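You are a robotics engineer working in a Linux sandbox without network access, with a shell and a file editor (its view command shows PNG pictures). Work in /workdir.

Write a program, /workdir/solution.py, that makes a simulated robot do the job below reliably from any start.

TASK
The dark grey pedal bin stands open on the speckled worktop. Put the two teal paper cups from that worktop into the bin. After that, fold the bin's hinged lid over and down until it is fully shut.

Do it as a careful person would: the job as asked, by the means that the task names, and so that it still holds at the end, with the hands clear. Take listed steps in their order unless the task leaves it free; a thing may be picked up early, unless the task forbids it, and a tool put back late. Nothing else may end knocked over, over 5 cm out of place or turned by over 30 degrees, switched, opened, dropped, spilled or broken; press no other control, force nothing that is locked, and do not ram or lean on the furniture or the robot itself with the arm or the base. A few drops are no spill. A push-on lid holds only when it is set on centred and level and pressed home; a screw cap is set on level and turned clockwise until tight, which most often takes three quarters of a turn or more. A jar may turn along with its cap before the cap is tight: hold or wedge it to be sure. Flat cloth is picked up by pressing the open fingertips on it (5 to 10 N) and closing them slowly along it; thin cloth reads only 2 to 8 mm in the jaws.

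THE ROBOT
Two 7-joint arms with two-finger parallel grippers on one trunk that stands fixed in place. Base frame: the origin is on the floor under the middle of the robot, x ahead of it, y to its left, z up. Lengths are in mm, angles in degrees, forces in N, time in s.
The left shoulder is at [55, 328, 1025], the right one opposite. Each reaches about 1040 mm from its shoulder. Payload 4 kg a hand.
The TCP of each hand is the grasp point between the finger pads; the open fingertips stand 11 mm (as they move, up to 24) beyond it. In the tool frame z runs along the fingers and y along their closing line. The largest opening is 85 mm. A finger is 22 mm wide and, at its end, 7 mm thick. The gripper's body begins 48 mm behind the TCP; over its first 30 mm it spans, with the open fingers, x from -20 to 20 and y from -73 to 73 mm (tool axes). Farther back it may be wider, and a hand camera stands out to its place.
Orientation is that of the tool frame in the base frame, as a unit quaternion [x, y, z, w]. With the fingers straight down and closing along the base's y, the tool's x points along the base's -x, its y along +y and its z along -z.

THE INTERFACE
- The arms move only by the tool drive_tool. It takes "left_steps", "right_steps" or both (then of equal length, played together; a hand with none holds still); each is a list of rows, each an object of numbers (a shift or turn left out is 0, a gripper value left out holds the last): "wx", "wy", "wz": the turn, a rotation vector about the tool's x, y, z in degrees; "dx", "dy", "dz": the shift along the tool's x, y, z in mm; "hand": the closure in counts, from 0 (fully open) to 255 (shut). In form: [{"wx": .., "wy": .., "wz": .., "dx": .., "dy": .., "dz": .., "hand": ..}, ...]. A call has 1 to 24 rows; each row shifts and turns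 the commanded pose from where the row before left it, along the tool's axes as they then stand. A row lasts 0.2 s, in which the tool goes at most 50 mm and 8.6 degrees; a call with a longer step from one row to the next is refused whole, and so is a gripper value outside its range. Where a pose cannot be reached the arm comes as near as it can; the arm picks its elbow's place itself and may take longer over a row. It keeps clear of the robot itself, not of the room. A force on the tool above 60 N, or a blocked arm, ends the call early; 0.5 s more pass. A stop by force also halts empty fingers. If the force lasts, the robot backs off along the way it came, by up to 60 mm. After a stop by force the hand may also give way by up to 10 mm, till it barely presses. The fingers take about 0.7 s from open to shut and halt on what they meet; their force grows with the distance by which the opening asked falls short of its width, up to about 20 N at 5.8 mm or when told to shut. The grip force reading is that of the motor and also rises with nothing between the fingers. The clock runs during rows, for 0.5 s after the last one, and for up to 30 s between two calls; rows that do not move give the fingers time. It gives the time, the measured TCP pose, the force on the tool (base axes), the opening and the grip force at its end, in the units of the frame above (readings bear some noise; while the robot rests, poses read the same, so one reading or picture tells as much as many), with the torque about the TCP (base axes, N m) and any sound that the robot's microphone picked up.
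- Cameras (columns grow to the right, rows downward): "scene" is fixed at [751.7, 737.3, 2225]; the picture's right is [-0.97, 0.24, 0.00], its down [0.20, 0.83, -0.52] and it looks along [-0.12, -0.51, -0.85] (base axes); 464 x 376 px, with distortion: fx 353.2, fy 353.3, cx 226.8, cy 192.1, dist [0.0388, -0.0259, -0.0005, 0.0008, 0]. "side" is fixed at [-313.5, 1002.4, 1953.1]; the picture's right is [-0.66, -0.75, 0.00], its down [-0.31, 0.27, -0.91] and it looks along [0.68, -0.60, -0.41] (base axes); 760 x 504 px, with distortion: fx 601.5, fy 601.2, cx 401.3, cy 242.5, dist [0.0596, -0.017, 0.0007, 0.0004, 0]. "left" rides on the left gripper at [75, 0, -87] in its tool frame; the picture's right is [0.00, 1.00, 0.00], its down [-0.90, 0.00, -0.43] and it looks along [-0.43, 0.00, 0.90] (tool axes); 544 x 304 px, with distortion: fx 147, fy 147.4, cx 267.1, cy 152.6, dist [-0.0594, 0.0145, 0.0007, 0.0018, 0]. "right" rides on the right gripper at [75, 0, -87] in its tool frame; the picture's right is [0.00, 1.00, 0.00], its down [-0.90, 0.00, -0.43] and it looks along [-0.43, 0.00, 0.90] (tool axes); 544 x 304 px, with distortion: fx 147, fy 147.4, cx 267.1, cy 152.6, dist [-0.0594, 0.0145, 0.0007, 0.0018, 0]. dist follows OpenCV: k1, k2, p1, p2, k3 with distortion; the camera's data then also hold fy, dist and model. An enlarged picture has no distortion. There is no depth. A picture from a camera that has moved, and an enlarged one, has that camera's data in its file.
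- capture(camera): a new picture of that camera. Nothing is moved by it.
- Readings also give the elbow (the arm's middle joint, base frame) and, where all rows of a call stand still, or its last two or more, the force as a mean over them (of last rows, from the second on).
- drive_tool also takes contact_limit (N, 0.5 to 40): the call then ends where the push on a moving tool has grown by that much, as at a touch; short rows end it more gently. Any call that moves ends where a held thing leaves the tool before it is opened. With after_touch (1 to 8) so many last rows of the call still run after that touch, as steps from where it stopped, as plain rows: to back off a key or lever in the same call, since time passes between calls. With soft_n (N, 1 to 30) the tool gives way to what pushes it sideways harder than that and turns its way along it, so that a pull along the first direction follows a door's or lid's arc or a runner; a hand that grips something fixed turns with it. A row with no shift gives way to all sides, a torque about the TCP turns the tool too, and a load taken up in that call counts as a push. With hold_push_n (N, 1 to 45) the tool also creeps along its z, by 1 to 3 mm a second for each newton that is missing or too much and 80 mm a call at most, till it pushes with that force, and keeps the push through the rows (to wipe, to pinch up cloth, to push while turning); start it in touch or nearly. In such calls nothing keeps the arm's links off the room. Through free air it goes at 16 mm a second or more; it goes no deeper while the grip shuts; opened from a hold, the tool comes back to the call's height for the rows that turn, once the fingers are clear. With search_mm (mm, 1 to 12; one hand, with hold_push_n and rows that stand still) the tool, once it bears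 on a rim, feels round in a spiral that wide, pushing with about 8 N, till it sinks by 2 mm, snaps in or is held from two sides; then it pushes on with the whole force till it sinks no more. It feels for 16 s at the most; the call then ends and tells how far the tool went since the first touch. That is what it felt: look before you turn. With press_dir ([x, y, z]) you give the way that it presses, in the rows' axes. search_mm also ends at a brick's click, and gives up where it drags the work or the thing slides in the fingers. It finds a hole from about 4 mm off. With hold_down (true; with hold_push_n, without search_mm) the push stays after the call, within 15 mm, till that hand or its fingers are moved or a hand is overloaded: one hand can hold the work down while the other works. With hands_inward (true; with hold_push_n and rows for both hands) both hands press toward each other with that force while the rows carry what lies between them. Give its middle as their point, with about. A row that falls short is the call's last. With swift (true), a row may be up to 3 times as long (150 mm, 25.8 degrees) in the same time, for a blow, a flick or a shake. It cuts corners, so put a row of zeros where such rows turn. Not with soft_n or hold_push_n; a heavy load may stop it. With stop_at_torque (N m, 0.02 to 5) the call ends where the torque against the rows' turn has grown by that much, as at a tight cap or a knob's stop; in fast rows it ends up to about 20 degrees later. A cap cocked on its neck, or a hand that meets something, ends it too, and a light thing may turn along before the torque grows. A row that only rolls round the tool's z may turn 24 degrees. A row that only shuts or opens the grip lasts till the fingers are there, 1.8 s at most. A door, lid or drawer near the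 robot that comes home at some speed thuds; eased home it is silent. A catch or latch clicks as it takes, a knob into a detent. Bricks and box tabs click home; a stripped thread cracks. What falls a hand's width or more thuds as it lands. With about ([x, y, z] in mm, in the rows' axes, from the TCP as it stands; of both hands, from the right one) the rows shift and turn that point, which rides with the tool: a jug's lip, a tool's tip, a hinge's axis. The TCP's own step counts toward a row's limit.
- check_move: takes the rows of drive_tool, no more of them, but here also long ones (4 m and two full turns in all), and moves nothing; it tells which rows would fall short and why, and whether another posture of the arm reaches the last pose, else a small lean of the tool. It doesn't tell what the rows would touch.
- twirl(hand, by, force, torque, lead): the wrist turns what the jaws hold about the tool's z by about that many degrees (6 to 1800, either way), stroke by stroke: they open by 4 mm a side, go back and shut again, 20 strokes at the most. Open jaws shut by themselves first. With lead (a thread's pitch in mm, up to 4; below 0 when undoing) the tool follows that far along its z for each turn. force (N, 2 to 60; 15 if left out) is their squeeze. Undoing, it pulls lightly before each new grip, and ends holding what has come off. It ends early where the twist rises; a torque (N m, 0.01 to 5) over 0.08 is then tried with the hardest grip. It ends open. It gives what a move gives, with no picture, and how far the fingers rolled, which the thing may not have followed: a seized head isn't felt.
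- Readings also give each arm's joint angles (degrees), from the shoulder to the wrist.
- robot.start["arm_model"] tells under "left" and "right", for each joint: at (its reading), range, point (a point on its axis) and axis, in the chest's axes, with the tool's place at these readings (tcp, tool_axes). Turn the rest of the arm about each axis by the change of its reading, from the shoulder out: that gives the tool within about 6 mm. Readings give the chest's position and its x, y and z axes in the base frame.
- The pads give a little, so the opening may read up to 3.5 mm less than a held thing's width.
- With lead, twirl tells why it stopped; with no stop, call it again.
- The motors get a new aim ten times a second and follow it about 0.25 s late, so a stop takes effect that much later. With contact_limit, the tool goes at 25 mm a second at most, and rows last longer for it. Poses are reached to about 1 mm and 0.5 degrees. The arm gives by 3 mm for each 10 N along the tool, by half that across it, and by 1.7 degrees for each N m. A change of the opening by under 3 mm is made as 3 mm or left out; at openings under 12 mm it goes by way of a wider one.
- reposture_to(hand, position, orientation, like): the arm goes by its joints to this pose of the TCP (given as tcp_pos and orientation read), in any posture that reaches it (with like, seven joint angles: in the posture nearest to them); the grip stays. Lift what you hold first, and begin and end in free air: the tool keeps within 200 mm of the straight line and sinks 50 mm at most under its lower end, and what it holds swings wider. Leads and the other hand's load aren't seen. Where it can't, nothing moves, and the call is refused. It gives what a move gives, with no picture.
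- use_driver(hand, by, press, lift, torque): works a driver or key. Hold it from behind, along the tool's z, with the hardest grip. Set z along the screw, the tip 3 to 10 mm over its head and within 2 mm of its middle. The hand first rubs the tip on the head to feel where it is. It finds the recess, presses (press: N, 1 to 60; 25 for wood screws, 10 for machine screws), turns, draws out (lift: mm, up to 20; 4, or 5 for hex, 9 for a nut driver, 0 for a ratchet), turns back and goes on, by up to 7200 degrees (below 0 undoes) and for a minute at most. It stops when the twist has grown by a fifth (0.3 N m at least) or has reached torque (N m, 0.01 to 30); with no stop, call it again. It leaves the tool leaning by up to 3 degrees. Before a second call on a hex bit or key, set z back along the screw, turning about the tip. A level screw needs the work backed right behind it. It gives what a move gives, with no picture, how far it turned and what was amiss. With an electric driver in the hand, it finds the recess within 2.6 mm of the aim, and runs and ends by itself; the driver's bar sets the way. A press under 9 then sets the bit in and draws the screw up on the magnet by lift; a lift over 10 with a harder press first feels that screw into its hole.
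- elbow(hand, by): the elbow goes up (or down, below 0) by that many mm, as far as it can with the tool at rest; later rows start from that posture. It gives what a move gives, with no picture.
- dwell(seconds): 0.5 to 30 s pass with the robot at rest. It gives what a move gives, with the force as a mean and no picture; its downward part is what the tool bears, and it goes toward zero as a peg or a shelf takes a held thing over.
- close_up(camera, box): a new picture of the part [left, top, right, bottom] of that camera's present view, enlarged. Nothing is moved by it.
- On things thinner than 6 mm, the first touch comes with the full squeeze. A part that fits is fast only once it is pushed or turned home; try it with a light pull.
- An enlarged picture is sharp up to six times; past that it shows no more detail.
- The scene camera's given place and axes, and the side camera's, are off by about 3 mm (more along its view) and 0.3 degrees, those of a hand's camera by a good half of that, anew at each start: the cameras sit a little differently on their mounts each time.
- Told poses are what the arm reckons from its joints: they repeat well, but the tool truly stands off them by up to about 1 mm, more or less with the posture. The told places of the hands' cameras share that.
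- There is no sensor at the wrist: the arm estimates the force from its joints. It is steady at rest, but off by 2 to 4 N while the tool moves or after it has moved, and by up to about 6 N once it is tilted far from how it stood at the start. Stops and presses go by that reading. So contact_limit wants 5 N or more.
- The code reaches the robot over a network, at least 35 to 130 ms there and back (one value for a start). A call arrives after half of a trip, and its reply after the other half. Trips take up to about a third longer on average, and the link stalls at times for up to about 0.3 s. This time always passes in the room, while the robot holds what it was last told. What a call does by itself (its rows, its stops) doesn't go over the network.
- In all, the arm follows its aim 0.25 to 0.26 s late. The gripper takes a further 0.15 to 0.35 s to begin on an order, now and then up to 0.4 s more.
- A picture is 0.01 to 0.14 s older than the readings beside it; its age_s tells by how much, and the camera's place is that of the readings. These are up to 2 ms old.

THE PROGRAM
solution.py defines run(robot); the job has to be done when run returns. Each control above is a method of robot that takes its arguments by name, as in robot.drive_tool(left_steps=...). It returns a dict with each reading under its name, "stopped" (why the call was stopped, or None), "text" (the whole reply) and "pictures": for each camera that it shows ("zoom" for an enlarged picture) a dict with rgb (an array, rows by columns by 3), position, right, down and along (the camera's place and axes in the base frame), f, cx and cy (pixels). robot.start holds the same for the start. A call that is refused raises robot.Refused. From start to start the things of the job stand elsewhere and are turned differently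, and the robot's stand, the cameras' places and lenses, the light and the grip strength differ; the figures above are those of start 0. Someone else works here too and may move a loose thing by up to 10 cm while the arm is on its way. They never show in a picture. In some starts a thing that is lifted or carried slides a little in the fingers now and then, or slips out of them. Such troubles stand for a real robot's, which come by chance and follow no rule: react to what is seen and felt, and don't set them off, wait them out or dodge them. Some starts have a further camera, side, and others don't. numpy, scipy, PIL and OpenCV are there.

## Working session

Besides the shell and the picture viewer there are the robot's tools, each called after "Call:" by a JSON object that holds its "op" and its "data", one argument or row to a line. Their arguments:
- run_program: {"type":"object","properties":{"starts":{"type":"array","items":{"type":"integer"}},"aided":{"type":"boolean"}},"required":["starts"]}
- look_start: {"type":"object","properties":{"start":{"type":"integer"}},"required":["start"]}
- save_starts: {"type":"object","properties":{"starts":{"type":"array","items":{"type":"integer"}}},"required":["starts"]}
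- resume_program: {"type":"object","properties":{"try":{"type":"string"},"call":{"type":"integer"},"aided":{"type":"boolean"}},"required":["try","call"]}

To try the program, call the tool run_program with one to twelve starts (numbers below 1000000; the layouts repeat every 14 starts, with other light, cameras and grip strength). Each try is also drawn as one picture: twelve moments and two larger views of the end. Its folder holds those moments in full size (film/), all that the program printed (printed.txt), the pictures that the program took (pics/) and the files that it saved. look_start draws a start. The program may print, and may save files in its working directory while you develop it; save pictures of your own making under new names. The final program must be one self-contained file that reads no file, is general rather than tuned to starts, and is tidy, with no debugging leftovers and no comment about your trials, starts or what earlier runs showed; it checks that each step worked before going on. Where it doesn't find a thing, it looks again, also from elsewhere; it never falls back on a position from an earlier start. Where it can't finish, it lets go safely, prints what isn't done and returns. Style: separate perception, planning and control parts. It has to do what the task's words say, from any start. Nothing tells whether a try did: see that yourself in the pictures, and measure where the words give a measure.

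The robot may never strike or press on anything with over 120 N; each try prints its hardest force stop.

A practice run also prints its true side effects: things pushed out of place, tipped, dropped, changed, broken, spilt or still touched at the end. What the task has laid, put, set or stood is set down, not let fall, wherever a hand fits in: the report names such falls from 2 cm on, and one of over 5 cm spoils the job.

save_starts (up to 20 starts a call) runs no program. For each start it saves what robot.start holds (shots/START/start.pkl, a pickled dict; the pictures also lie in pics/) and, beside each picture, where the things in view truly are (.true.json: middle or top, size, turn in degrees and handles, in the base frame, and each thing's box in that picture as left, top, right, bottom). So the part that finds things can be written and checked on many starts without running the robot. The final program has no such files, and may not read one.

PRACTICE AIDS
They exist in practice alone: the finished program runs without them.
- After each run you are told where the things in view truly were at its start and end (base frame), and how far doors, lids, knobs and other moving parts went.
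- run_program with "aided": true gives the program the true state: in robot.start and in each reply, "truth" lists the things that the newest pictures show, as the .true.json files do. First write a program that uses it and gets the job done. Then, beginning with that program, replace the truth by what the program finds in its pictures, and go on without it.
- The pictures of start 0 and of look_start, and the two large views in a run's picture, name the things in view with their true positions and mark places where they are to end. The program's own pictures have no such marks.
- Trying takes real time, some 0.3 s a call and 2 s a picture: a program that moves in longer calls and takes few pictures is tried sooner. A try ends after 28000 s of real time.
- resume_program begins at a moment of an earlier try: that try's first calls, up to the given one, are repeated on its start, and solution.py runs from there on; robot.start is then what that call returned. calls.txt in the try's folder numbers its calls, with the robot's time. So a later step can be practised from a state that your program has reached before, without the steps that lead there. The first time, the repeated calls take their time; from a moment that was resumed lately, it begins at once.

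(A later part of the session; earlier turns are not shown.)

```bash
cd /workdir && wc -l src/*.py && cat src/00_head.py src/10_see.py
```

```text
  141 src/00_head.py
  317 src/10_see.py
  142 src/12_see.py
  411 src/20_plan.py
  296 src/22_plan.py
  173 src/30_control.py
  302 src/40_job.py
 1782 total
"""Put two paper cups into a pedal bin, then fold its lid shut.

Lengths are in mm, angles in degrees, places in the robot's base frame.
The file has four parts: shapes, perception, planning, and control with the job itself.
"""
import contextlib
import itertools
from dataclasses import dataclass, field, replace

import cv2
import numpy as np
from scipy import ndimage
from scipy.spatial.transform import Rotation

# ======================================================================================
# Shapes: what the things of the job measure, and small geometric helpers
# ======================================================================================

UP = np.array([0.0, 0.0, 1.0])
HANDS = ("left", "right")
CUP_COUNT = 2

WORKTOP_Z = 910.0
BIN_FLOOR_Z = WORKTOP_Z + 24.0
BIN_RIM_Z = WORKTOP_Z + 345.0
BIN_INNER, BIN_OUTER = 115.0, 125.0
PEDAL_BAR = (58.0, BIN_INNER)  # on the bin's floor, from the middle away from the hinge
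HINGE_Z = BIN_RIM_Z + 4.0
LID_RADIUS, LID_UNDERSIDE = 123.5, -1.0
LID_OPEN, LID_AJAR, LID_SHUT = 94.0, 12.0, 3.0
LID_DOME = ([0.0, 50.0, 85.0, 112.0, LID_RADIUS], [38.0, 35.0, 29.0, 18.0, 9.0])  # radius, height
TAB_END, TAB_HALF_WIDTH = 270.0, 36.0
CUP_HALF, CUP_FOOT, CUP_MOUTH, CUP_LIP = 39.0, 24.5, 34.0, 36.0
CUP_BAND = (-26.0, 21.0)  # the teal band, along the axis from the cup's middle
CUP_TAPER = np.degrees(np.arctan2(CUP_MOUTH - CUP_FOOT, 2 * CUP_HALF))
CUP_LEAN = np.degrees(np.arctan2(CUP_LIP - CUP_FOOT, 2 * CUP_HALF))  # of one on its side


def unit(v):
    v = np.asarray(v, float)
    return v / np.maximum(np.linalg.norm(v, axis=-1, keepdims=True), 1e-9)


def dot(a, b):
    return np.einsum("...i,...i->...", a, b)


def heading(azimuth):
    """The level unit vector(s) of an azimuth."""
    a = np.radians(azimuth)
    return np.stack([np.cos(a), np.sin(a), np.zeros_like(a)], -1)


def azimuth_of(v):
    return np.degrees(np.arctan2(v[..., 1], v[..., 0]))


def angle_between(a, b):
    return np.degrees(np.arccos(np.clip(dot(unit(a), unit(b)), -1, 1)))


def turn(axis, angle):
    return Rotation.from_rotvec(unit(axis) * angle, degrees=True).as_matrix()


def at_height(xy, z):
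    xy = np.asarray(xy, float)[..., :2]
    return np.concatenate([xy, np.full_like(xy[..., :1], z)], -1)


def tool_frame(along, closing):
    """Tool axes as columns, from the fingers' direction and roughly their closing line."""
    z = unit(along)
    x = unit(np.cross(closing, z))
    return np.stack([x, np.cross(z, x), z], -1)


def leaning_tool(azimuth, lean, camera_ahead=True):
    """Fingers down and leaning toward an azimuth, with a level closing line."""
    along = heading(azimuth) * np.sin(np.radians(lean)) - UP * np.cos(np.radians(lean))
    return tool_frame(along, heading(azimuth + (-90 if camera_ahead else 90)))


def cup_radius(along):
    return np.interp(along, [-CUP_HALF, CUP_HALF], [CUP_FOOT, CUP_MOUTH])


def cup_drop(axis_z):
    """How far a cup's lowest point lies under its middle, from its axis' upward part."""
    level = np.sqrt(np.maximum(1 - axis_z ** 2, 1e-6))
    return np.maximum(CUP_HALF * axis_z + CUP_FOOT * level, -CUP_HALF * axis_z + CUP_LIP * level)


@dataclass
class Cup:
    """A cup's middle and its axis from foot to mouth, in the base or in the tool frame."""
    middle: np.ndarray
    axis: np.ndarray

    def seen_from(self, position, axes):
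        return Cup((self.middle - position) @ axes, self.axis @ axes)

    def carried_by(self, position, axes):
        return Cup(position + self.middle @ axes.T, self.axis @ axes.T)

    @property
    def standing(self):
        return self.axis[2] > 0.95

    @property
    def lying(self):
        return abs(self.axis[2]) <= 0.95


@dataclass
class Bin:
    """The bin's place, the azimuth from its middle to the hinge, and the lid's angle."""
    xy: np.ndarray
    hinge: float
    lid: float = LID_OPEN

    @property
    def mouth(self):
        return at_height(self.xy, BIN_RIM_Z)

    @property
    def pivot(self):
        return at_height(self.xy, HINGE_Z) + BIN_OUTER * heading(self.hinge)

    def lid_axes(self, angle=None):
        """The lid's directions: from hinge to tab, along the hinge, and out of its dome."""
        a = np.radians(self.lid if angle is None else angle)[..., None]
        back = heading(self.hinge)
        return UP * np.sin(a) - back * np.cos(a), heading(self.hinge + 90), UP * np.cos(a) + back * np.sin(a)

    def lid_point(self, out, across, up, angle=None):
        a, b, c = self.lid_axes(angle)
        out, across, up = (np.asarray(v, float)[..., None] for v in (out, across, up))
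        return self.pivot + out * a + across * b + up * c


# ======================================================================================
# Perception: known shapes fitted to calibrated pictures
# ======================================================================================

CUP_SEEN, CUP_SEEN_IN_BIN = 0.5, 0.4  # the scores from which a fitted cup counts as seen
SPECKLED = 0.014  # the grain from which a surface counts as speckled


class Picture:
    """A picture with its camera's geometry."""

    def __init__(self, data, camera):
        self.camera = camera
        self.rgb = np.asarray(data["rgb"], np.float32)
        self.height, self.width = self.rgb.shape[:2]
        self.position = np.array(data["position"], float)
        self.axes = np.array([data["right"], data["down"], data["along"]], float).T
        self.focal = np.array([data["f"], data.get("fy") or data["f"]], float)
        self.centre = np.array([data["cx"], data["cy"]], float)
        self.dist = np.array(data["dist"] if data.get("dist") is not None else np.zeros(5), float)
        grey = self.rgb.mean(-1)
        self.planes = {("grey", 0): grey / np.percentile(grey, 80)}
        self.faint = 0.012  # the slope of brightness from which an edge counts

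    def plane(self, name, blur=0.0):
        """A measure of each pixel, blurred over so many pixels."""
        blur = round(2 ** (round(2 * np.log2(blur)) / 2), 2) if blur > 0.3 else 0
        if (name, 0) not in self.planes:
            self.planes[name, 0] = getattr(self, name)().astype(np.float32)
        if (name, blur) not in self.planes:
            self.planes[name, blur] = cv2.GaussianBlur(self.planes[name, 0], (0, 0), blur)
        return self.planes[name, blur]

    def teal(self):
        """How teal each pixel is, from 0 to 1, once the colour cast is taken out."""
        level = self.rgb.mean(-1)
        cast = np.median((self.rgb / (level[..., None] + 1))[self.plane("grey") > 0.5], 0)
        red, green, blue = np.moveaxis(self.rgb / cast, -1, 0)
        return np.clip(((np.minimum(green, blue) - red - 0.5 * np.abs(blue - green)) / (level + 15) - 0.04) / 0.3, 0, 1)

    def grain(self):
        """The strength of fine light grain without direction, as the worktop has; zero at edges and in the dark."""
        down, right = np.gradient(np.log(self.plane("grey", 1.0) + 0.1))
        a, b, c = (cv2.GaussianBlur(v, (0, 0), 3.0) for v in (down * down, right * right, down * right))
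        spread = np.hypot(a - b, 2 * c)
        weak, strong = np.sqrt(np.maximum(a + b - spread, 0)), np.sqrt(a + b + spread)
        return cv2.medianBlur(weak * (strong < 2.2 * weak) * (self.plane("grey", 2.0) > 0.4), 5)

    def edges(self):
        """Twice the direction across the edge at each pixel, as a vector of length up to one."""
        down, right = np.gradient(np.log(self.plane("grey", 1.0) + 0.1))
        doubled = np.stack([right * right - down * down, 2 * right * down], -1)
        return doubled / (right * right + down * down + self.faint ** 2)[..., None]

    def sample(self, name, pixels, blur=0.0):
        plane = self.plane(name, blur)
        values = [ndimage.map_coordinates(layer, [pixels[..., 1], pixels[..., 0]], order=1, mode="nearest")
                  for layer in np.moveaxis(np.atleast_3d(plane), -1, 0)]
        return np.stack(values, -1) if plane.ndim == 3 else values[0]

    def scale(self, point):
        """Pixels to a millimetre at a point."""
        return self.focal[0] / max((point - self.position) @ self.axes[:, 2], 60)

    def project(self, points):
        """Pixels of points, and whether they fall in the picture."""
        local = (points - self.position) @ self.axes
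        depth = np.maximum(local[..., 2], 1e-3)
        x, y = np.clip(local[..., 0] / depth, -3, 3), np.clip(local[..., 1] / depth, -3, 3)
        k1, k2, p1, p2, k3 = self.dist
        r2 = x * x + y * y
        gain = 1 + r2 * (k1 + r2 * (k2 + r2 * k3))
        bent = [x * gain + 2 * p1 * x * y + p2 * (r2 + 2 * x * x), y * gain + p1 * (r2 + 2 * y * y) + 2 * p2 * x * y]
        pixels = np.stack(bent, -1) * self.focal + self.centre
        size = np.array([self.width, self.height])
        widest = 1.5 * ((np.maximum(self.centre, size - self.centre) / self.focal) ** 2).sum()
        return pixels, (local[..., 2] > 20) & (r2 < widest) & ((pixels >= 1) & (pixels <= size - 2)).all(-1)

    def on_level(self, pixel, z):
        """The point at height z that a pixel shows, or None."""
        matrix = np.array([[self.focal[0], 0, self.centre[0]], [0, self.focal[1], self.centre[1]], [0, 0, 1]])
        ray = self.axes @ [*cv2.undistortPoints(np.array([[pixel]], float), matrix, self.dist)[0, 0], 1]
        return self.position + ray * (z - self.position[2]) / ray[2] if ray[2] < -0.05 and self.position[2] > z else None

    def box_round(self, point, radius):
        """The part of the picture that shows a ball round a point, or None."""
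        directions = unit([d for d in itertools.product((-1, 0, 1), repeat=3) if any(d)])
        if not self.project(point)[1]:
            return None
        pixels = self.project(point + radius * directions)[0]
        low, high = np.maximum(pixels.min(0), 0), np.minimum(pixels.max(0), [self.width, self.height])
        return [int(v) for v in (*low, *np.ceil(high))] if (high - low).min() > 8 else None

    def outline(self, loops):
        """Along the outline of stacked closed loops: pixels, outward normals, spacing, and presence in the picture."""
        pixels, inside = self.project(loops)
        first = pixels[..., 0, :, :]
        normals = (np.roll(first, -1, -2) - np.roll(first, 1, -2))[..., ::-1] * [0.5, -0.5]
        normals *= np.sign(dot(normals, first).sum(-1))[..., None, None]
        outermost = np.argmax(dot(pixels, normals[..., None, :, :]), -2)[..., None, :, None]
        pixels = np.take_along_axis(pixels, outermost, -3)[..., 0, :, :]
        return pixels, unit(normals), np.linalg.norm(normals, axis=-1), inside[..., 0, :]

    def step(self, name, pixels, normals, reach):
        """A measure just inside and just outside an outline."""
        return (self.sample(name, pixels + side * reach * normals, 0.6 * reach) for side in (-1, 1))

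    def edge(self, pixels, normals, reach):
        """How well the picture's edges run along an outline, up to about 1."""
        doubled = np.stack([normals[..., 0] ** 2 - normals[..., 1] ** 2, 2 * normals[..., 0] * normals[..., 1]], -1)
        return dot(self.sample("edges", pixels, 0.6 * reach), doubled) * np.hypot(1, reach / 6)


def climb(score, start, steps, rounds):
    """The best parameters near a start by pattern search; score takes them in rows."""
    best, steps = np.array(start, float), np.array(steps, float)
    moves = np.array(sorted(itertools.product((-1, 0, 1), repeat=len(best)), key=np.count_nonzero))[:60]
    for _ in range(8 * rounds):
        values = score(best + moves * steps)
        pick = np.argmax(values)
        best += moves[pick] * steps
        if pick == 0:
            steps, rounds = steps / 2, rounds - 1
            if not rounds:
                break
    return best, values[pick]


def peaks(values, places, spacing, count):
    """The places of the highest values, no two of them nearer than a spacing."""
    values, found = np.array(values, float), []
    while len(found) < count and values.max() > -np.inf:
        found.append(places[np.argmax(values)])
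        values[np.linalg.norm(places - found[-1], axis=-1) < spacing] = -np.inf
    return found


def level_grid(xs, ys, z):
    return np.stack([*np.meshgrid(xs, ys, indexing="ij"), np.full((len(xs), len(ys)), z)], -1)


AROUND = heading(np.arange(0, 360, 7.5))


def behind_lid(points, eye, bin_):
    """Whether the lid hides points from an eye."""
    out, _, up = (v[..., None, :] for v in bin_.lid_axes())
    middle = bin_.pivot[..., None, :] + LID_RADIUS * out
    near, far = dot(eye - middle, up), dot(points - middle, up)
    crossing = eye + (points - eye) * (near / np.where(near * far < 0, near - far, 1))[..., None]
    return (near * far < 0) & (np.linalg.norm(crossing - middle, axis=-1) < LID_RADIUS + 4)


def bin_evidence(picture, bin_, reach):
    """How well a picture shows a bin's mouth, foot and lid, each from 0 to 1. The bin may be a stack."""
    reach = max(reach * picture.scale(bin_.mouth.reshape(-1, 3)[0]), 0.9)
    mouth = bin_.mouth[..., None, :] + BIN_INNER * AROUND + UP
    pixels, normals, _, seen = picture.outline(mouth[..., None, :, :])
    inner, outer = picture.step("grey", pixels, normals, reach)
    seen &= ~behind_lid(mouth, picture.position, bin_) & (AROUND @ heading(bin_.hinge)[..., None] < 0.94)[..., 0]
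    dark = np.exp(-(inner / 0.3) ** 2)
    parts = [seen * dark * np.tanh((outer - inner) / 0.3)]

    foot = at_height(bin_.xy, WORKTOP_Z + 4)[..., None, :] + BIN_OUTER * AROUND
    pixels, normals, _, seen = picture.outline(foot[..., None, :, :])
    inner, outer = picture.step("grey", pixels, normals, reach)
    seen &= (dot(unit(picture.position - foot), AROUND) > 0.08) & ~behind_lid(foot, picture.position, bin_)
    parts.append(seen * np.tanh((outer - inner) / 0.6))

    out, across, up = (v[..., None, None, :] for v in bin_.lid_axes())
    radii, heights = np.array([[LID_RADIUS, *LID_DOME[0][:0:-1]], [LID_UNDERSIDE, *LID_DOME[1][:0:-1]]])[..., None, None]
    radial = AROUND[:, :1] * out + AROUND[:, 1:2] * across
    rings = bin_.pivot[..., None, None, :] + LID_RADIUS * out + heights * up + radii * radial
    pixels, normals, _, seen = picture.outline(rings)
    inner, outer = picture.step("grey", pixels, normals, reach)
    parts.append(seen * (AROUND[:, 0] > -0.9) * np.tanh(np.abs(outer - inner) / (0.15 * (outer + inner) + 0.03)))
    return np.stack([part.mean(-1) for part in parts], -1)


def bin_score(pictures, rows, lid, reach):
    """The fit to the pictures of bins given as rows of x, y and the hinge's azimuth; hand cameras count most."""
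    bins = Bin(rows[:, :2], rows[:, 2], lid)
    weights = [(1.0 if picture.camera in HANDS else 0.15 if reach < 4 else 0.6) for picture in pictures]
    return sum(w * bin_evidence(picture, bins, reach) @ [1.0, 0.5, 0.4] for w, picture in zip(weights, pictures))


def refine_bin(pictures, bin_):
    """The bin near a guess that fits the pictures best, and its score."""
    row, hinge_shows = [*bin_.xy, bin_.hinge], bin_.lid > LID_AJAR
    for reach, step, rounds in ((8, 6, 2), (4, 3, 2), (2, 1.2, 3)):
        steps = [step, step, hinge_shows * step / 2]
        row, score = climb(lambda rows: bin_score(pictures, rows, bin_.lid, reach), row, steps, rounds)
    return Bin(row[:2], row[2], bin_.lid), score


def find_bin(pictures):
    """The open bin, found by its black mouth, or None."""
    places = level_grid(np.arange(380, 1150, 12), np.arange(-950, 950, 12), BIN_RIM_Z).reshape(-1, 3)
    votes = 0
    for picture in pictures:
        (near, seen), (far, _) = (picture.project(places[:, None] + radius * AROUND[::2]) for radius in (102, 140))
        inner, outer = picture.sample("grey", near, 0.7), picture.sample("grey", far, 0.7)
        votes = votes + (seen * np.exp(-(inner / 0.12) ** 2) * np.clip((outer - inner) / 0.2, 0, 1)).mean(-1)
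    fits = []
    for place in peaks(votes, places[:, :2], 60, 3):
        rows = np.array([[*place, hinge] for hinge in range(-180, 180, 4)])
        hinges = peaks(bin_score(pictures, rows, LID_OPEN, 8), rows[:, 2:], 15, 2)
        fits += [refine_bin(pictures, Bin(place, hinge[0])) for hinge in hinges]
    best = max(fits, key=lambda fit: fit[1])[0]
    return best if max(bin_evidence(picture, best, 4)[0] for picture in pictures) > 0.2 else None


def fit_lid(pictures, bin_):
    """The bin with its lid at the angle that fits the pictures best; a nearly upright lid can only rest on its stop."""
    angles = np.linspace(0, LID_OPEN, 95)
    angle = angles[np.argmax(bin_score(pictures, np.tile([*bin_.xy, bin_.hinge], (len(angles), 1)), angles, 4))]
    return replace(bin_, lid=LID_OPEN if angle > LID_OPEN - 8 else angle)


def hidden_by_bin(points, eye, bin_):
    """Whether the bin or its lid hides points outside it from an eye."""
    toward = eye - points
    below_rim = np.clip((BIN_RIM_Z - points[..., 2]) / np.maximum(toward[..., 2], 1e-6), 0, 1)
    offset, toward = points[..., :2] - bin_.xy, toward[..., :2]
    nearest = offset + np.clip(-dot(offset, toward) / dot(toward, toward), 0, below_rim)[..., None] * toward
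    return (np.linalg.norm(nearest, axis=-1) < BIN_OUTER + 6) | behind_lid(points[None], eye, bin_)[0]


def cup_evidence(picture, cup, reach, squash=np.eye(3)):
    """How well a picture shows a cup's teal band, its lip and its bottom, each up to about 1. The cup may be a stack."""
    scale = picture.scale(cup.middle.reshape(-1, 3)[0])
    reach = max(reach * scale, 0.9)
    middle, axis = cup.middle[..., None, :], cup.axis[..., None, :]
    height = dot(picture.position - middle, axis)
    front = picture.position - middle - height[..., None] * axis
    distance = np.linalg.norm(front, axis=-1) + 1e-6
    facing = (cup_radius(0) + height * (CUP_MOUTH - CUP_FOOT) / (2 * CUP_HALF)) / distance

    def outline(along, radius, angle):
        radial = np.cos(angle)[..., None] * unit(front) + np.sin(angle)[..., None] * np.cross(axis, unit(front))
        points = middle + np.asarray(along)[..., None] * axis + np.asarray(radius)[..., None] * radial @ squash
        return picture.outline(points[..., None, :, :])

    corners, places = [0, 18, 25, 43, 50], np.arange(50)
    along = np.interp(places, corners, np.array(CUP_BAND)[[0, 0, 1, 1, 0]])
    angle = np.interp(places, corners, [-1, 1, 1, -1, -1]) * np.arccos(np.clip(facing, -1, 1))
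    pixels, normals, spacing, seen = outline(along, cup_radius(along), angle)
    inner, outer = picture.step("teal", pixels, normals, reach)
    contrast = inner - outer - 0.4 * np.exp(-inner / 0.12)
    band = (seen * np.clip(4 - 4 * facing, 0, 1) * spacing * contrast).sum(-1) / (200 * scale)

    angle = np.radians(azimuth_of(AROUND))
    pixels, normals, _, seen = outline(CUP_HALF - 1.5, CUP_LIP - 1, angle)
    lip = (seen * ((np.cos(angle) > facing) | (height > CUP_HALF)) * picture.edge(pixels, normals, reach)).mean(-1)

    pixels, normals, _, seen = outline(1.5 - CUP_HALF, CUP_FOOT, angle)
    share = 2 * CUP_HALF / np.maximum(height + CUP_HALF, 2 * CUP_HALF)
    through_mouth = np.hypot(share * distance + (1 - share) * CUP_FOOT * np.cos(angle), (1 - share) * CUP_FOOT * np.sin(angle))
    seen &= (np.cos(angle) > facing) | (height < -CUP_HALF) | (through_mouth < CUP_MOUTH)
    return np.stack([band, lip, (seen * picture.edge(pixels, normals, reach)).mean(-1)], -1)


def cup_score(pictures, cup, reach, squash=np.eye(3)):
    """The fit of cups to the pictures; the nearer a camera, the more it counts."""
    place = cup.middle.reshape(-1, 3)[0]
    weights = np.array([np.linalg.norm(picture.position - place) ** (-1.0 if reach > 4 else -2.0) for picture in pictures])
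    weights /= weights.sum()
    return sum(w * cup_evidence(picture, cup, reach, squash) @ [1.0, 0.8, 0.4] for w, picture in zip(weights, pictures))


def resting_cups(rows, rise, floor):
    """Cups at rest from rows of x, y and azimuth, with their axis risen by an angle."""
    axis = heading(rows[..., -1]) * np.cos(np.radians(rise)) + UP * np.sin(np.radians(rise))
    return Cup(at_height(rows, floor + cup_drop(axis.ravel()[2])), axis)


def fit_cup(pictures, near, spread, floor=WORKTOP_Z, others=()):
    """The resting cup that fits best round a place and apart from others, and its score.

    It may stand, lie or be upside down; it is taken to lean on something only where that fits clearly better.
    """
    def apart(points):
        return np.all([np.linalg.norm(points[..., :2] - other.middle[:2], axis=-1) > 48 for other in others], 0)

    steps = np.arange(-spread, spread + 1, 8.0)
    places = level_grid(near[0] + steps, near[1] + steps, 0).reshape(-1, 3)
    fits = []
    for rise, handicap in ((90, 0), (-90, 0), (CUP_LEAN, 0), (30, 0.15), (45, 0.15), (60, 0.15)):
        if handicap and max(score for _, score in fits) > 2 * CUP_SEEN:
            break
        rows = np.concatenate([places + [0, 0, azimuth] for azimuth in (range(0, 360, 30) if abs(rise) < 90 else [0])])
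        values = cup_score(pictures, resting_cups(rows, rise, floor), 8) * apart(rows)
        for row in peaks(values, rows, 25, 3 if handicap or abs(rise) == 90 else 8):
            for reach, step in ((5, 4.0), (2.5, 2.0), (1.5, 0.8)):
                row, _ = climb(lambda rows: cup_score(pictures, resting_cups(rows, rise, floor), reach),
                               row[:2 + (abs(rise) < 90)], [step, step, 2 * step][:2 + (abs(rise) < 90)], 2)
            cup = resting_cups(row, rise, floor)
            fits.append((cup, cup_score(pictures, cup, 2.5) * apart(row) - handicap))
    return max(fits, key=lambda fit: fit[1])


def teal_places(picture, floor=WORKTOP_Z):
    """Where cups would stand that made the teal spots of a picture, with each spot's area in square mm."""
    count, _, stats, middles = cv2.connectedComponentsWithStats((picture.plane("teal", 0.7) > 0.3).astype(np.uint8))
    for k in range(1, count):
        place = picture.on_level(middles[k], floor + CUP_HALF - 4)
        if place is not None and 250 < place[0] < 1300 and abs(place[1]) < 1200:
            area = stats[k, cv2.CC_STAT_AREA] / picture.scale(place) ** 2
            place = place + 22 * heading(azimuth_of(place - picture.position))
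            if stats[k, cv2.CC_STAT_AREA] >= 3 and 60 < area < 12000:
                yield place, area


def is_teal_cup(pictures, cup):
    """Whether some picture shows a fitted cup's band and some its lip or its bottom."""
    band, lip, bottom = np.max([cup_evidence(picture, cup, 2.5) for picture in pictures], 0)
    return band > 0.08 and (lip > 0.35 or bottom > 0.4 and not cup.standing)
```

```bash
cd /workdir && cat src/12_see.py src/20_plan.py | head -c 29000
```

```text
def fit_held_cup(pictures, load, position, axes):
    """How a held cup sits in the jaws now; it counts as slid or swung only where that fits clearly better."""
    squash = axes @ np.diag([1, 1 if is_pinched(load) else 0.92, 1]) @ axes.T

    def slid(rows):
        swing = Rotation.from_rotvec(rows[..., 2:] * [0, 1, 0], degrees=True)
        return Cup(swing.apply(load.middle) + rows[..., :1] * [1, 0, 0] + rows[..., 1:2] * [0, 0, 1], swing.apply(load.axis))

    def score(rows, reach):
        return cup_score(pictures, slid(rows).carried_by(position, axes), reach, squash) - np.abs(rows) @ [0.004, 0.004, 0.003]

    rows = np.array(list(itertools.product(range(-12, 13, 4), range(-8, 25, 4), range(-40, 41, 8))), float)
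    fits = []
    for row in [np.zeros(3), *peaks(score(rows, 3), rows, 12, 3)]:
        for reach in (3, 1.5):
            row, value = climb(lambda rows: score(rows, reach), row, [reach / 2, reach / 2, reach], 2)
        fits.append((row, value))
    row, value = max(fits, key=lambda fit: fit[1])
    return slid(row) if value > max(0.5, score(np.zeros((1, 3)), 1.5)[0] + 0.15) else load


def at_pixels(mask, pixels):
    return ndimage.map_coordinates(mask, [pixels[..., 1], pixels[..., 0]], order=0) > 0


def covers_cup(picture, cup, pixels):
    """Which pixels show a cup."""
    front = np.cross(cup.axis, [0.6, 0.8, 0.01])
    radial = AROUND[:, :1] * unit(front) + AROUND[:, 1:2] * unit(np.cross(cup.axis, front))
    points = np.concatenate([cup.middle + side * (CUP_HALF + 5) * cup.axis + (radius + 9) * radial
                             for side, radius in ((1, CUP_LIP), (-1, CUP_FOOT))])
    mask = np.zeros((picture.height, picture.width), np.uint8)
    cv2.fillConvexPoly(mask, cv2.convexHull(np.round(picture.project(points)[0]).astype(np.int32)), 1)
    return at_pixels(mask, pixels)


def grain_round(picture, cups, bin_):
    """How grainy a picture shows the surface right round some cups."""
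    ring = np.concatenate([at_height(cup.middle, WORKTOP_Z) + radius * AROUND for cup in cups for radius in (60, 75)])
    pixels, seen = picture.project(ring)
    seen &= ~hidden_by_bin(ring, picture.position, bin_) & ~np.any([covers_cup(picture, cup, pixels) for cup in cups], 0)
    return np.percentile(picture.sample("grain", pixels[seen]), 65) if seen.sum() > 15 else 0.0


class Worktop:
    """Where the speckled worktop is bare, and how high other things on it may stand."""

    CELL = 10.0

    def __init__(self, pictures, bin_, cups):
        self.cells = level_grid(np.arange(200, 1300, self.CELL), np.arange(-1100, 1100, self.CELL), WORKTOP_Z)
        voxels = self.cells[:, :, None] + np.arange(16)[:, None] * self.CELL * UP
        seen, clear = np.zeros((2, *voxels.shape[:-1]), int)
        for picture in pictures:
            usual = grain_round(picture, cups, bin_)
            if usual > SPECKLED:
                speckled = cv2.medianBlur((picture.plane("grain") > max(0.4 * usual, 0.8 * SPECKLED)).astype(np.uint8), 9)
                pixels, inside = picture.project(voxels)
                inside[inside] = ~hidden_by_bin(voxels[inside], picture.position, bin_)
                shown = pixels[inside]
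                seen += inside
                clear[inside] += np.any([at_pixels(speckled, shown), *(covers_cup(picture, cup, shown) for cup in cups)], 0)
        from_bin = np.linalg.norm(self.cells[..., :2] - bin_.xy, axis=-1)
        under_cups = np.any([np.linalg.norm(self.cells[..., :2] - cup.middle[:2], axis=-1) < 30 for cup in cups], 0)
        parts, _ = ndimage.label(ndimage.binary_opening(clear[..., 0] > 0.6 * seen[..., 0], iterations=2) | under_cups)
        self.bare = np.isin(parts, parts[under_cups])
        extent = np.zeros(self.bare.shape, np.uint8)
        corners = np.argwhere(self.bare | (from_bin < BIN_OUTER))[:, ::-1]
        cv2.fillConvexPoly(extent, cv2.convexHull(corners.astype(np.int32)), 1)
        self.insets = self.CELL * (ndimage.distance_transform_edt(extent) - ndimage.distance_transform_edt(1 - extent))
        inland = (self.insets > 25) & (from_bin > BIN_OUTER + 12)
        standing = np.logical_and.accumulate((seen > 0) & (clear == 0), axis=-1) & inland[..., None]
        standing = ndimage.binary_opening(standing, np.ones((2, 2, 2)))
        standing[0, 0, 0] = True
        self.distances = self.CELL * ndimage.distance_transform_edt(~standing)

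    def lookup(self, table, points):
        index = (points[..., :table.ndim] - self.cells[0, 0, :table.ndim]) / self.CELL
        return ndimage.map_coordinates(table, np.moveaxis(index[None], -1, 0), order=1, mode="nearest")[0]

    def free_points(self):
        """Places with room to stand a cup."""
        return self.cells[ndimage.distance_transform_edt(self.bare) * self.CELL >= 50][:, :2]

    def inset(self, points):
        """How far places lie inside the worktop's edge."""
        return self.lookup(self.insets, points)

    def clutter(self, points):
        """How far points are from the other things on the worktop."""
        return self.lookup(self.distances, points) + np.maximum(points[..., 2] - WORKTOP_Z - 15 * self.CELL, 0)


class Eyes:
    """Takes the pictures and makes out the things in them."""

    def __init__(self, robot):
        self.robot = robot
        self.cameras = [camera for camera in (*HANDS, "scene", "side") if camera in robot.start["pictures"]]

    def views(self, cameras=None):
        return [Picture(self.robot.capture(camera=camera)["pictures"][camera], camera) for camera in cameras or self.cameras]

    def close_ups(self, views, point, radius, bin_=None):
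        """Enlarged pictures round a point, from the three nearest views in which the bin does not hide it."""
        views = [view for view in views
                 if view.box_round(point, radius) and not (bin_ and hidden_by_bin(point, view.position, bin_))]
        views.sort(key=lambda view: np.linalg.norm(view.position - point))
        replies = [self.robot.close_up(camera=view.camera, box=view.box_round(point, radius)) for view in views[:3]]
        return [Picture(reply["pictures"]["zoom"], view.camera) for reply, view in zip(replies, views)]

    def cups(self, views, bin_):
        """The cups on the worktop, and the close-ups that showed them."""
        spots = [spot for view in views for spot in teal_places(view) if np.linalg.norm(spot[0][:2] - bin_.xy) > BIN_OUTER + 10]
        support = [sum(min(area, 1500) for other, area in spots if np.linalg.norm(other - place) < 50) for place, _ in spots]
        fits, pictures = [], []
        for place in peaks(support, np.array([place for place, _ in spots]), 55, 5) if spots else ():
            zooms = self.close_ups(views, place, 170, bin_)
            cup, score = fit_cup(zooms, place, 32) if zooms else (None, 0)
            if (score > CUP_SEEN and is_teal_cup(zooms, cup)
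                    and any(grain_round(zoom, [cup], bin_) > SPECKLED for zoom in zooms)
                    and all(np.linalg.norm(cup.middle - other.middle) > 45 for other, _ in fits)):
                fits.append((cup, score))
                pictures += zooms
        return [cup for cup, _ in sorted(fits, key=lambda fit: -fit[1])], pictures

    def cups_in_bin(self, camera, bin_, most):
        """The cups on the bin's floor, as a camera above it shows them. Only sharp edges count, as the floor has a glare."""
        zooms = self.close_ups(self.views([camera]), at_height(bin_.xy, BIN_FLOOR_Z + CUP_HALF), 130)
        for zoom in zooms:
            zoom.faint = 0.025
        cups = []
        while zooms and len(cups) < most:
            cup, score = fit_cup(zooms, bin_.xy, 88, BIN_FLOOR_Z, cups)
            if score < CUP_SEEN_IN_BIN:
                break
            cups.append(cup)
        return cups


# ======================================================================================
# Planning: the arm as a chain of balls, the room as distances, paths by least squares
# ======================================================================================

OPEN_WIDTH = 85.0
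PINCH_WIDTH = 30.0  # the jaws' opening before they shut on a cup's wall
HAND_CAMERA = np.array([75.0, 0.0, -87.0])  # in the tool frame
CHANCE = np.random.default_rng(0)
SLEEVE, FINGER, LOAD = 1, 2, 3  # kinds of ball besides the arm's own (0)


def fingertip(width):
    """How far the fingertips stand beyond the TCP."""
    return np.interp(width, [0, 30, 60, OPEN_WIDTH], [24.5, 23.5, 18.5, 11.0])


def is_pinched(load):
    """Whether a cup, given in the tool frame, is held by its wall rather than across."""
    return abs(load.middle[1]) > 15


def loose_width(load):
    """The opening at which the jaws go round a cup without touching it."""
    return PINCH_WIDTH if is_pinched(load) else OPEN_WIDTH


def hand_balls(width, load):
    """Rows of x, y, z, radius and kind that cover the hand, in the tool frame."""
    tip, pad = fingertip(width), width / 2 + 7
    knuckle = np.interp(width, [0, OPEN_WIDTH], [34, 58])
    body = [(0, 0, z, 38.5) for z in range(-128, -265, -19)]
    body += [(0, -18, -80, 24), (0, 18, -80, 24), (82, 0, -104, 19), (52, 0, -118, 14),
             (-40, -8, -100, 16), (-40, 8, -100, 16), (-40, 0, -114, 18), (45, 0, -180, 20)]
    body += [(61, y, -156, 17) for y in (-32, 0, 32)]
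    fingers = []
    for side in (-1, 1):
        body += [(0, side * 53, -86, 17), (0, side * (knuckle + 53) / 2, tip - 81, 17),
                 (0, side * knuckle, tip - 60, 17), (0, side * (pad + 1), tip - 47, 14)]
        fingers += [(x, side * pad, tip - back, 7.5) for x in (-4.5, 4.5) for back in (6, 18, 31)]
    rows = [(*b, SLEEVE) for b in body] + [(*b, FINGER) for b in fingers]
    if load is not None:
        rows += [(*(load.middle + s * load.axis), r, LOAD) for s, r in ((-18, 29), (2, 32), (22, 36))]
    return np.array(rows, float)


class Arm:
    """Kinematics of one arm; every method takes any stack of postures."""

    def __init__(self, start, name):
        model = start["arm_model"][name]
        chest, axes = np.array(start["chest position"]), np.array(start["chest axes"]).T
        self.name = name
        self.zero = np.array(model["at"])
        self.low, self.high = np.array(model["range"]).T
        self.shunned = np.zeros((0, 7))  # postures that the robot would not take
        self.points = np.array(model["point"]) @ axes.T + chest
        self.axes = unit(np.array(model["axis"]) @ axes.T)
        self.skews = np.cross(np.eye(3), self.axes[:, None])
        self.tcp = axes @ model["tcp"] + chest
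        self.tool_axes = Rotation.from_matrix(axes @ np.array(model["tool_axes"]).T).as_matrix()
        self.shoulder, elbow, wrist = self.points[[1, 3, 5]]
        self.span = np.linalg.norm(elbow - self.shoulder) + np.linalg.norm(wrist - elbow)
        self.hand_length = np.linalg.norm(self.tcp - wrist)
        balls = [(2, self.shoulder + (elbow - self.shoulder) * f, 54) for f in (0.3, 0.5, 0.7, 0.85)]
        balls += [(2, elbow, 70)]
        balls += [(3, elbow + (wrist - elbow) * f, r) for f, r in ((0.2, 56), (0.36, 47), (0.5, 41), (0.62, 39))]
        for side in (-1, 1):
            wide = side * self.axes[5]
            balls += [(4, wrist + unit(elbow - wrist) * d + wide * w, 37) for d, w in ((88, 3), (58, 8), (29, 15), (0, 19))]
            balls += [(5, wrist + unit(self.tcp - wrist) * 26 + wide * 14, 37)]
        self.ball_links, self.ball_points, self.ball_radii = map(np.array, zip(*balls))

    def links(self, q):
        """Rotation and shift of each link from the model's posture."""
        a = np.radians(q - self.zero)[..., None, None]
        steps = np.eye(3) + np.sin(a) * self.skews + (1 - np.cos(a)) * (self.skews @ self.skews)
        offsets = self.points - np.einsum("...jab,jb->...ja", steps, self.points)
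        rotations, shifts = [steps[..., 0, :, :]], [offsets[..., 0, :]]
        for j in range(1, 7):
            shifts.append(shifts[-1] + np.einsum("...ab,...b->...a", rotations[-1], offsets[..., j, :]))
            rotations.append(rotations[-1] @ steps[..., j, :, :])
        return np.stack(rotations, -3), np.stack(shifts, -2)

    def tool(self, q, links=None):
        rotations, shifts = links or self.links(q)
        return rotations[..., 6, :, :] @ self.tcp + shifts[..., 6, :], rotations[..., 6, :, :] @ self.tool_axes

    def elbow(self, q):
        rotations, shifts = self.links(q)
        return rotations[..., 2, :, :] @ self.points[3] + shifts[..., 2, :]

    def jacobian(self, q):
        """The tool's pose and its rates per radian, with shifts in units of 300 mm."""
        rotations, shifts = links = self.links(q)
        position, axes = self.tool(q, links)
        joint_axes = np.einsum("...jab,jb->...ja", rotations, self.axes)
        joint_points = np.einsum("...jab,jb->...ja", rotations, self.points) + shifts
        linear = np.cross(joint_axes, position[..., None, :] - joint_points) / 300
        return position, axes, np.swapaxes(np.concatenate([linear, joint_axes], -1), -1, -2)

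    def solve(self, q, position, axes, rounds=40):
        """Postures for tool poses by least joint motion from q, and whether they got there."""
        q = np.array(np.broadcast_arrays(q, position[..., :1])[0], float)
        for _ in range(rounds):
            now, now_axes, jacobian = self.jacobian(q)
            twist = Rotation.from_matrix((axes @ np.swapaxes(now_axes, -1, -2)).reshape(-1, 3, 3)).as_rotvec()
            error = np.concatenate([(position - now) / 300, twist.reshape(now.shape)], -1)
            miss = np.linalg.norm(error, axis=-1)
            if miss.max() < 2e-4:
                break
            gram = jacobian @ np.swapaxes(jacobian, -1, -2) + (1e-4 + 0.02 * miss[..., None, None] ** 2) * np.eye(6)
            step = np.degrees(np.einsum("...ij,...i->...j", jacobian, np.linalg.solve(gram, error[..., None])[..., 0]))
            step *= np.minimum(1, 25 / np.maximum(np.abs(step).max(-1, keepdims=True), 1e-9))
            q = np.clip(q + step, self.low + 4, self.high - 4)
        return q, miss < 3e-3

    def seeds(self, position, axes):
        """Rough elbow-up postures for tool poses, one per swivel and way of folding the shoulder."""
        wrist = position - axes[..., 2] * self.hand_length
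        bearing = azimuth_of(wrist - self.shoulder)[..., None] * self.axes[0, 2]
        patterns = np.array([[-150, -35, -40, 60, -20, 75, 0], [-120, -35, -80, 60, -45, 75, 0],
                             [-30, 35, -140, 60, 20, 75, 0], [30, 35, 140, 60, -20, 75, 0],
                             [150, -35, 40, 60, 20, 75, 0]], float)
        q = np.array(np.broadcast_arrays(patterns, bearing[..., None])[0])
        q[..., 0] = np.clip(q[..., 0] + bearing, self.low[0] + 10, self.high[0] - 10)
        now = self.tool(q)[1]
        wanted = axes[..., None, :, 0]
        roll = np.degrees(np.arctan2(dot(wanted, now[..., 1]), dot(wanted, now[..., 0])))
        q[..., 6] = np.clip(roll * np.sign(self.axes[6] @ self.tool_axes[:, 2]), -165, 165)
        return q

    def postures(self, position, axes):
        """Several postures for each tool pose, and which of them reach it."""
        return self.solve(self.seeds(position, axes), position[..., None, :], axes[..., None, :, :])

    def strain(self, q):
        """By how many degrees a posture is uncomfortably near each joint's ends, singularity and shunned posture."""
        ends = np.minimum(q - self.low, self.high - q) - [18, 18, 18, 18, 22, 26, 22]
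        singular = np.hypot(q[..., [1, 5]], np.abs(q[..., [2, 4]]) - 90) - 35
        shunned = np.linalg.norm(q[..., None, :] - self.shunned, axis=-1) - 50
        return np.maximum(0, -np.concatenate([ends, singular, shunned], -1))


class Body:
    """An arm with its hand at some opening and, maybe, a cup in it."""

    def __init__(self, arm, width=OPEN_WIDTH, load=None):
        self.arm, self.load = arm, load
        hand = hand_balls(width, load)
        self.offsets = hand[:, :3]
        self.radii = np.r_[arm.ball_radii, hand[:, 3]]
        self.kinds = np.r_[np.zeros(len(arm.ball_radii)), hand[:, 4]]

    def place(self, q):
        """The balls' middles, and the tool's position and axes."""
        arm = self.arm
        rotations, shifts = links = arm.links(q)
        position, axes = arm.tool(q, links)
        limbs = np.einsum("...jab,jb->...ja", rotations[..., arm.ball_links, :, :], arm.ball_points)
        hand = position[..., None, :] + self.offsets @ np.swapaxes(axes, -1, -2)
        return np.concatenate([limbs + shifts[..., arm.ball_links, :], hand], -2), position, axes


def corner(a, b):
    """Signed distance to the region where both of two square-set distances are negative."""
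    return np.hypot(np.maximum(a, 0), np.maximum(b, 0)) + np.minimum(np.maximum(a, b), 0)


def lid_distance(points, bin_, angle=None):
    out, across, up = (dot(points - bin_.pivot, v[..., None, :]) for v in bin_.lid_axes(angle))
    radius = np.hypot(out - LID_RADIUS, across)
    disc = corner(radius - LID_RADIUS, np.maximum(LID_UNDERSIDE - up, up - np.interp(radius, *LID_DOME)))
    plan = corner(np.abs(across) - TAB_HALF_WIDTH, np.abs(out - TAB_END + 20) - 20)
    return np.minimum(disc, corner(plan, np.abs(up - 2) - 4))


def cup_distance(points, cup):
    along = (points - cup.middle) @ cup.axis
    radius = np.sqrt(np.maximum(dot(points - cup.middle, points - cup.middle) - along ** 2, 0))
    return corner(radius - cup_radius(along) - 2, np.abs(along) - CUP_HALF)


@dataclass
class Room:
    """All that an arm has to keep clear of."""
    bin: Bin = None
    cups: list = field(default_factory=list)
    clutter: object = None  # maps points to their distance from things on the worktop
    other_arm: tuple = None  # middles and radii of its balls

    def bin_gaps(self, body, points, hollow=False):
        radius = np.linalg.norm(points[..., :2] - self.bin.xy, axis=-1)
        wall = np.maximum(radius - BIN_OUTER, BIN_INNER - radius) if hollow else radius - BIN_OUTER
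        hinge = np.clip((points - self.bin.pivot) @ heading(self.bin.hinge + 90), -30, 30)
        block = np.linalg.norm(points - self.bin.lid_point(0, hinge, 0) + 3 * UP, axis=-1) - 14
        return np.minimum(corner(wall, points[..., 2] - BIN_RIM_Z), block) - body.radii

    def robot_gaps(self, body, points):
        front, side = np.where(body.kinds > 0, 90, -40), np.where(body.kinds > 0, 400, 140)
        gaps = corner(points[..., 0] - front, np.abs(points[..., 1]) - side)
        if self.other_arm is not None:
            middles, radii = self.other_arm
            squares = dot(points, points)[..., None] - 2 * points @ middles.T + dot(middles, middles)
            gaps = np.minimum(gaps, (np.sqrt(np.maximum(squares, 0)) - radii).min(-1) - 25)
        return gaps - body.radii

    def gaps(self, body, points, hollow=False):
        """Each ball's clearance from each kind of obstacle, side by side."""
        floor = BIN_FLOOR_Z if hollow else WORKTOP_Z
        gaps = [np.where(body.kinds == LOAD, 999, points[..., 2] - floor - body.radii), self.robot_gaps(body, points)]
        if self.bin is not None:
            gaps += [self.bin_gaps(body, points, hollow), lid_distance(points, self.bin) - body.radii]
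        if self.cups:
            gaps.append(np.min([cup_distance(points, cup) for cup in self.cups], 0) - body.radii)
        if self.clutter is not None and not hollow:
            gaps.append(self.clutter(points) - body.radii)
        return np.concatenate(gaps, -1)

    def clearance(self, body, q, hollow=False):
        return self.gaps(body, body.place(q)[0], hollow).min(-1)


def shortfall(value, wanted):
    return np.maximum(0, wanted - value)


def between(path, step=2.0):
    """A joint path with postures put in so that no joint moves more than a step at a time."""
    parts = [np.linspace(a, b, int(np.abs(b - a).max() / step) + 2)[1:] for a, b in zip(path, path[1:])]
    return np.concatenate([path[:1], *parts])


def relax(arm, path, residuals, pinned=False, tension=0.1, swivel=0.0, rounds=40):
    """Least squares over a joint path: residuals at each posture, plus smoothness.

    swivel penalises motion that leaves the tool in place, which rows cannot command.
    Gives the path and its cost.
    """
    count = len(path)
    first = np.kron(np.diff(np.eye(count), axis=0), np.eye(7))
    second = np.kron(np.diff(np.eye(count), 2, axis=0), np.eye(7))
    smooth = tension ** 2 * (first.T @ first + 4 * second.T @ second)
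    free = slice(7, -7) if pinned else slice(None)
    nudges = np.vstack([np.zeros(7), 0.02 * np.eye(7)])[:, None]

    def stiffness(q):
        if not swivel:
            return smooth
        idle = np.linalg.svd(arm.jacobian((q[1:] + q[:-1]) / 2)[2])[2][:, -1]
        drift = swivel * np.einsum("kj,kjn->kn", idle, first.reshape(count - 1, 7, -1))
        return smooth + drift.T @ drift

    def cost(q, matrix):
        return (residuals(q) ** 2).sum() + q.ravel() @ matrix @ q.ravel()

    damping, value = 0.05, np.inf
    for _ in range(rounds):
        matrix = stiffness(path)
        probes = residuals(path + nudges)
        slopes = np.moveaxis(probes[1:] - probes[0], 0, 1) / 0.02
        normal = matrix.copy()
        for k, block in enumerate(slopes @ np.swapaxes(slopes, 1, 2)):
            normal[7 * k:7 * k + 7, 7 * k:7 * k + 7] += block
        gradient = np.einsum("kjr,kr->kj", slopes, probes[0]).ravel() + matrix @ path.ravel()
        before = value = (probes[0] ** 2).sum() + path.ravel() @ matrix @ path.ravel()
        for _ in range(8):
            step = np.zeros(7 * count)
            step[free] = np.linalg.solve((normal + damping * np.eye(7 * count))[free, free], -gradient[free])
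            trial = np.clip(path + step.reshape(-1, 7), arm.low, arm.high)
            trial_cost = cost(trial, matrix)
            if trial_cost < before:
                path, value, damping = trial, trial_cost, damping / 3
                break
            damping = max(damping * 5, 0.01)
        if before - value < 1e-3 * before:
            break
    return path, value


def plan_transfer(body, room, start, goal, home, over_worktop=None):
    """A clear joint path between two postures, or None. A load is kept level and over the worktop."""
    arm = body.arm
    ends = room.gaps(body, body.place(np.array([start, goal]))[0])
    share = np.linspace(0, 1, 25)[:, None]
    wanted = np.minimum(45, np.minimum(ends[0] + 200 * share, ends[1] + 200 * share[::-1]))
    needed = np.minimum(18, ends.min(0) - 4)

    def residuals(q):
        points, position, axes = body.place(q)
        gaps = room.gaps(body, points)
        parts = [0.3 * shortfall(gaps, wanted), shortfall(gaps, wanted - 18), 0.2 * arm.strain(q)]
        if body.load is not None:
            parts.append(0.2 * shortfall(60, angle_between(axes[..., 2], -UP) - 15)[..., None])
            parts.append(0.04 * np.clip(60 - over_worktop(position), 0, 250)[..., None])
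        return np.concatenate(parts, -1)

    def bent(bends):
        """Paths that leave the straight one by so much at a third and at two thirds of the way."""
        weights = np.maximum(0, 1 - np.abs(3 * share - [1, 2]))
        return np.clip(start + share * (goal - start) + weights @ bends, arm.low + 10, arm.high - 10)

    def guesses():
        yield bent(np.zeros((2, 7)))
        for toward_home in (0.0, 0.4, 0.8) * 2:
            bends, spread = np.tile(toward_home * (home - (start + goal) / 2), (2, 1)), 16.0
            for _ in range(4):
                trials = bends + spread * (CHANCE.normal(size=(50, 1, 7)) + 0.6 * CHANCE.normal(size=(50, 2, 7)))
                paths = bent(trials)
                costs = (residuals(paths) ** 2).sum((1, 2)) + 0.06 * (np.diff(paths, axis=1) ** 2).sum((1, 2))
                bends, spread = trials[np.argsort(costs)[:5]].mean(0), 0.7 * spread
            yield bent(bends)

    for path in guesses():
        path[[0, -1]] = start, goal
        path, _ = relax(arm, path, residuals, pinned=True, tension=0.25)
        if (room.gaps(body, body.place(between(path))[0]) >= needed).all():
            return path
    return None


@dataclass
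class Lowering:
    """A joint path that takes a held cup from above the bin's mouth to its floor."""
    path: np.ndarray
    cost: float
    clearance: float
    fall: float
    tilt: float

    @property
    def good(self):
        return self.clearance > 10 and self.fall < 8 and self.tilt < 29

    @property
    def possible(self):
        return self.clearance > 4 and self.fall < 18


def resting_tilt(axis_z):
    """The angle between a cup's axis and the nearest way it can rest."""
    angle = np.degrees(np.arccos(np.clip(axis_z, -1, 1)))
    return np.minimum(np.minimum(angle, 180 - angle), np.abs(angle - 90 + CUP_LEAN))


def plan_lowering(arm, load, room, leave_room, guess=None):
    """The best way found to set a held cup on the bin's floor; leave_room keeps it off the middle."""
    body = Body(arm, loose_width(load), load)
    bin_ = room.bin
    front = -heading(bin_.hinge)[:2]
    heights = np.linspace(BIN_RIM_Z + 35, BIN_FLOOR_Z + 2, 21)
    last = np.arange(len(heights)) == len(heights) - 1

    def cup_state(position, axes):
        middle, axis_z = position + axes @ load.middle, axes[..., 2, :] @ load.axis
        return middle[..., 2] - cup_drop(axis_z) - heights, middle[..., :2] - bin_.xy, resting_tilt(axis_z)

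    def residuals(q):
        points, position, axes = body.place(q)
        high, place, tilt = cup_state(position, axes)
        offset = np.linalg.norm(place, axis=-1)
        from_bar = np.linalg.norm(place - np.clip(place @ front, *PEDAL_BAR)[..., None] * front, axis=-1)
        gaps = room.gaps(body, points, hollow=True)
        task = [np.where(high < 0, 3, 0.8) * high, 0.3 * shortfall(60, offset),
                last * shortfall(offset, 44 * leave_room),
                last * 0.5 * shortfall(from_bar, 40), last * 0.45 * shortfall(6, tilt)]
        return np.concatenate([0.12 * shortfall(gaps, 26), 0.7 * shortfall(gaps, 15), 0.12 * arm.strain(q),
                               0.5 * shortfall(q[..., 3:4], 16), np.stack(task, -1)], -1)

    def polish(path, rounds):
        path, cost = relax(arm, path, residuals, tension=0.16, swivel=1.0, rounds=rounds)
        high, _, tilt = cup_state(*arm.tool(path))
        clearance = room.clearance(body, between(path, 1.0), True).min()
        return Lowering(path, cost + 2 * shortfall(clearance, 13) ** 2, clearance, high[-1] + 2, tilt[-1])

    guesses = [guess] if guess is not None else lowering_guesses(body, room, heights, residuals)
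    drafts = sorted((polish(path, 8) for path in guesses), key=lambda plan: plan.cost)
    return min((polish(plan.path, 60) for plan in drafts[:4]), key=lambda plan: plan.cost, default=None)


def spare_depth(body, room, q):
    """How much farther a hand in the bin can sink from a posture, should its cup not be down yet."""
    position, axes = body.arm.tool(q)
    depths = np.arange(0, 19 if is_pinched(body.load) else 7, 3.0)
    postures, reached = body.arm.solve(q, position - depths[:, None] * UP, axes)
    clear = reached & (postures[:, 3] > 12) & (room.clearance(body, postures, True) > 5)
    return depths[np.logical_and.accumulate(clear)].max(initial=0.0)


def lowering_guesses(body, room, heights, residuals):
    """First paths to improve on: for each side of the floor and roll of the hand, the best posture."""
    arm, load = body.arm, body.load
    bearing = azimuth_of(room.bin.mouth - arm.shoulder)
    depth = np.linspace(0, 1, len(heights))
    positions, frames = [], []
    for roll, side, low_lean in ((0, 0, 20), (0, 180, 5), (0, 90, 12), (0, -90, 12), (70, 90, 12),
                                 (-70, -90, 12), (180, 0, 12), (130, 45, 12), (-130, -45, 12)):
        leans = np.interp(depth, [0, 0.5, 1], [48, 20, low_lean])
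        axes = np.array([leaning_tool(bearing, lean) @ turn(UP, roll) for lean in leans])
        middles = at_height(room.bin.xy, 0) + np.outer(40 * depth ** 2, heading(bearing + side))
        middles[:, 2] = heights + cup_drop(axes[:, 2] @ load.axis)
        positions.append(middles - axes @ load.middle)
        frames.append(axes)
    positions, frames = np.array(positions), np.array(frames)
    steps = [arm.postures(positions[:, -1], frames[:, -1])[0]]
    for k in range(len(heights) - 2, -1, -1):
        steps.append(arm.solve(steps[-1], positions[:, k, None], frames[:, k, None], rounds=8)[0])
    paths = np.stack(steps[::-1], -2)
    costs = (residuals(paths) ** 2).sum((-1, -2)) + 0.05 * (np.diff(paths, axis=-2) ** 2).sum((-1, -2))
    return [options[np.argmin(cost)] for options, cost in zip(paths, costs)]
```

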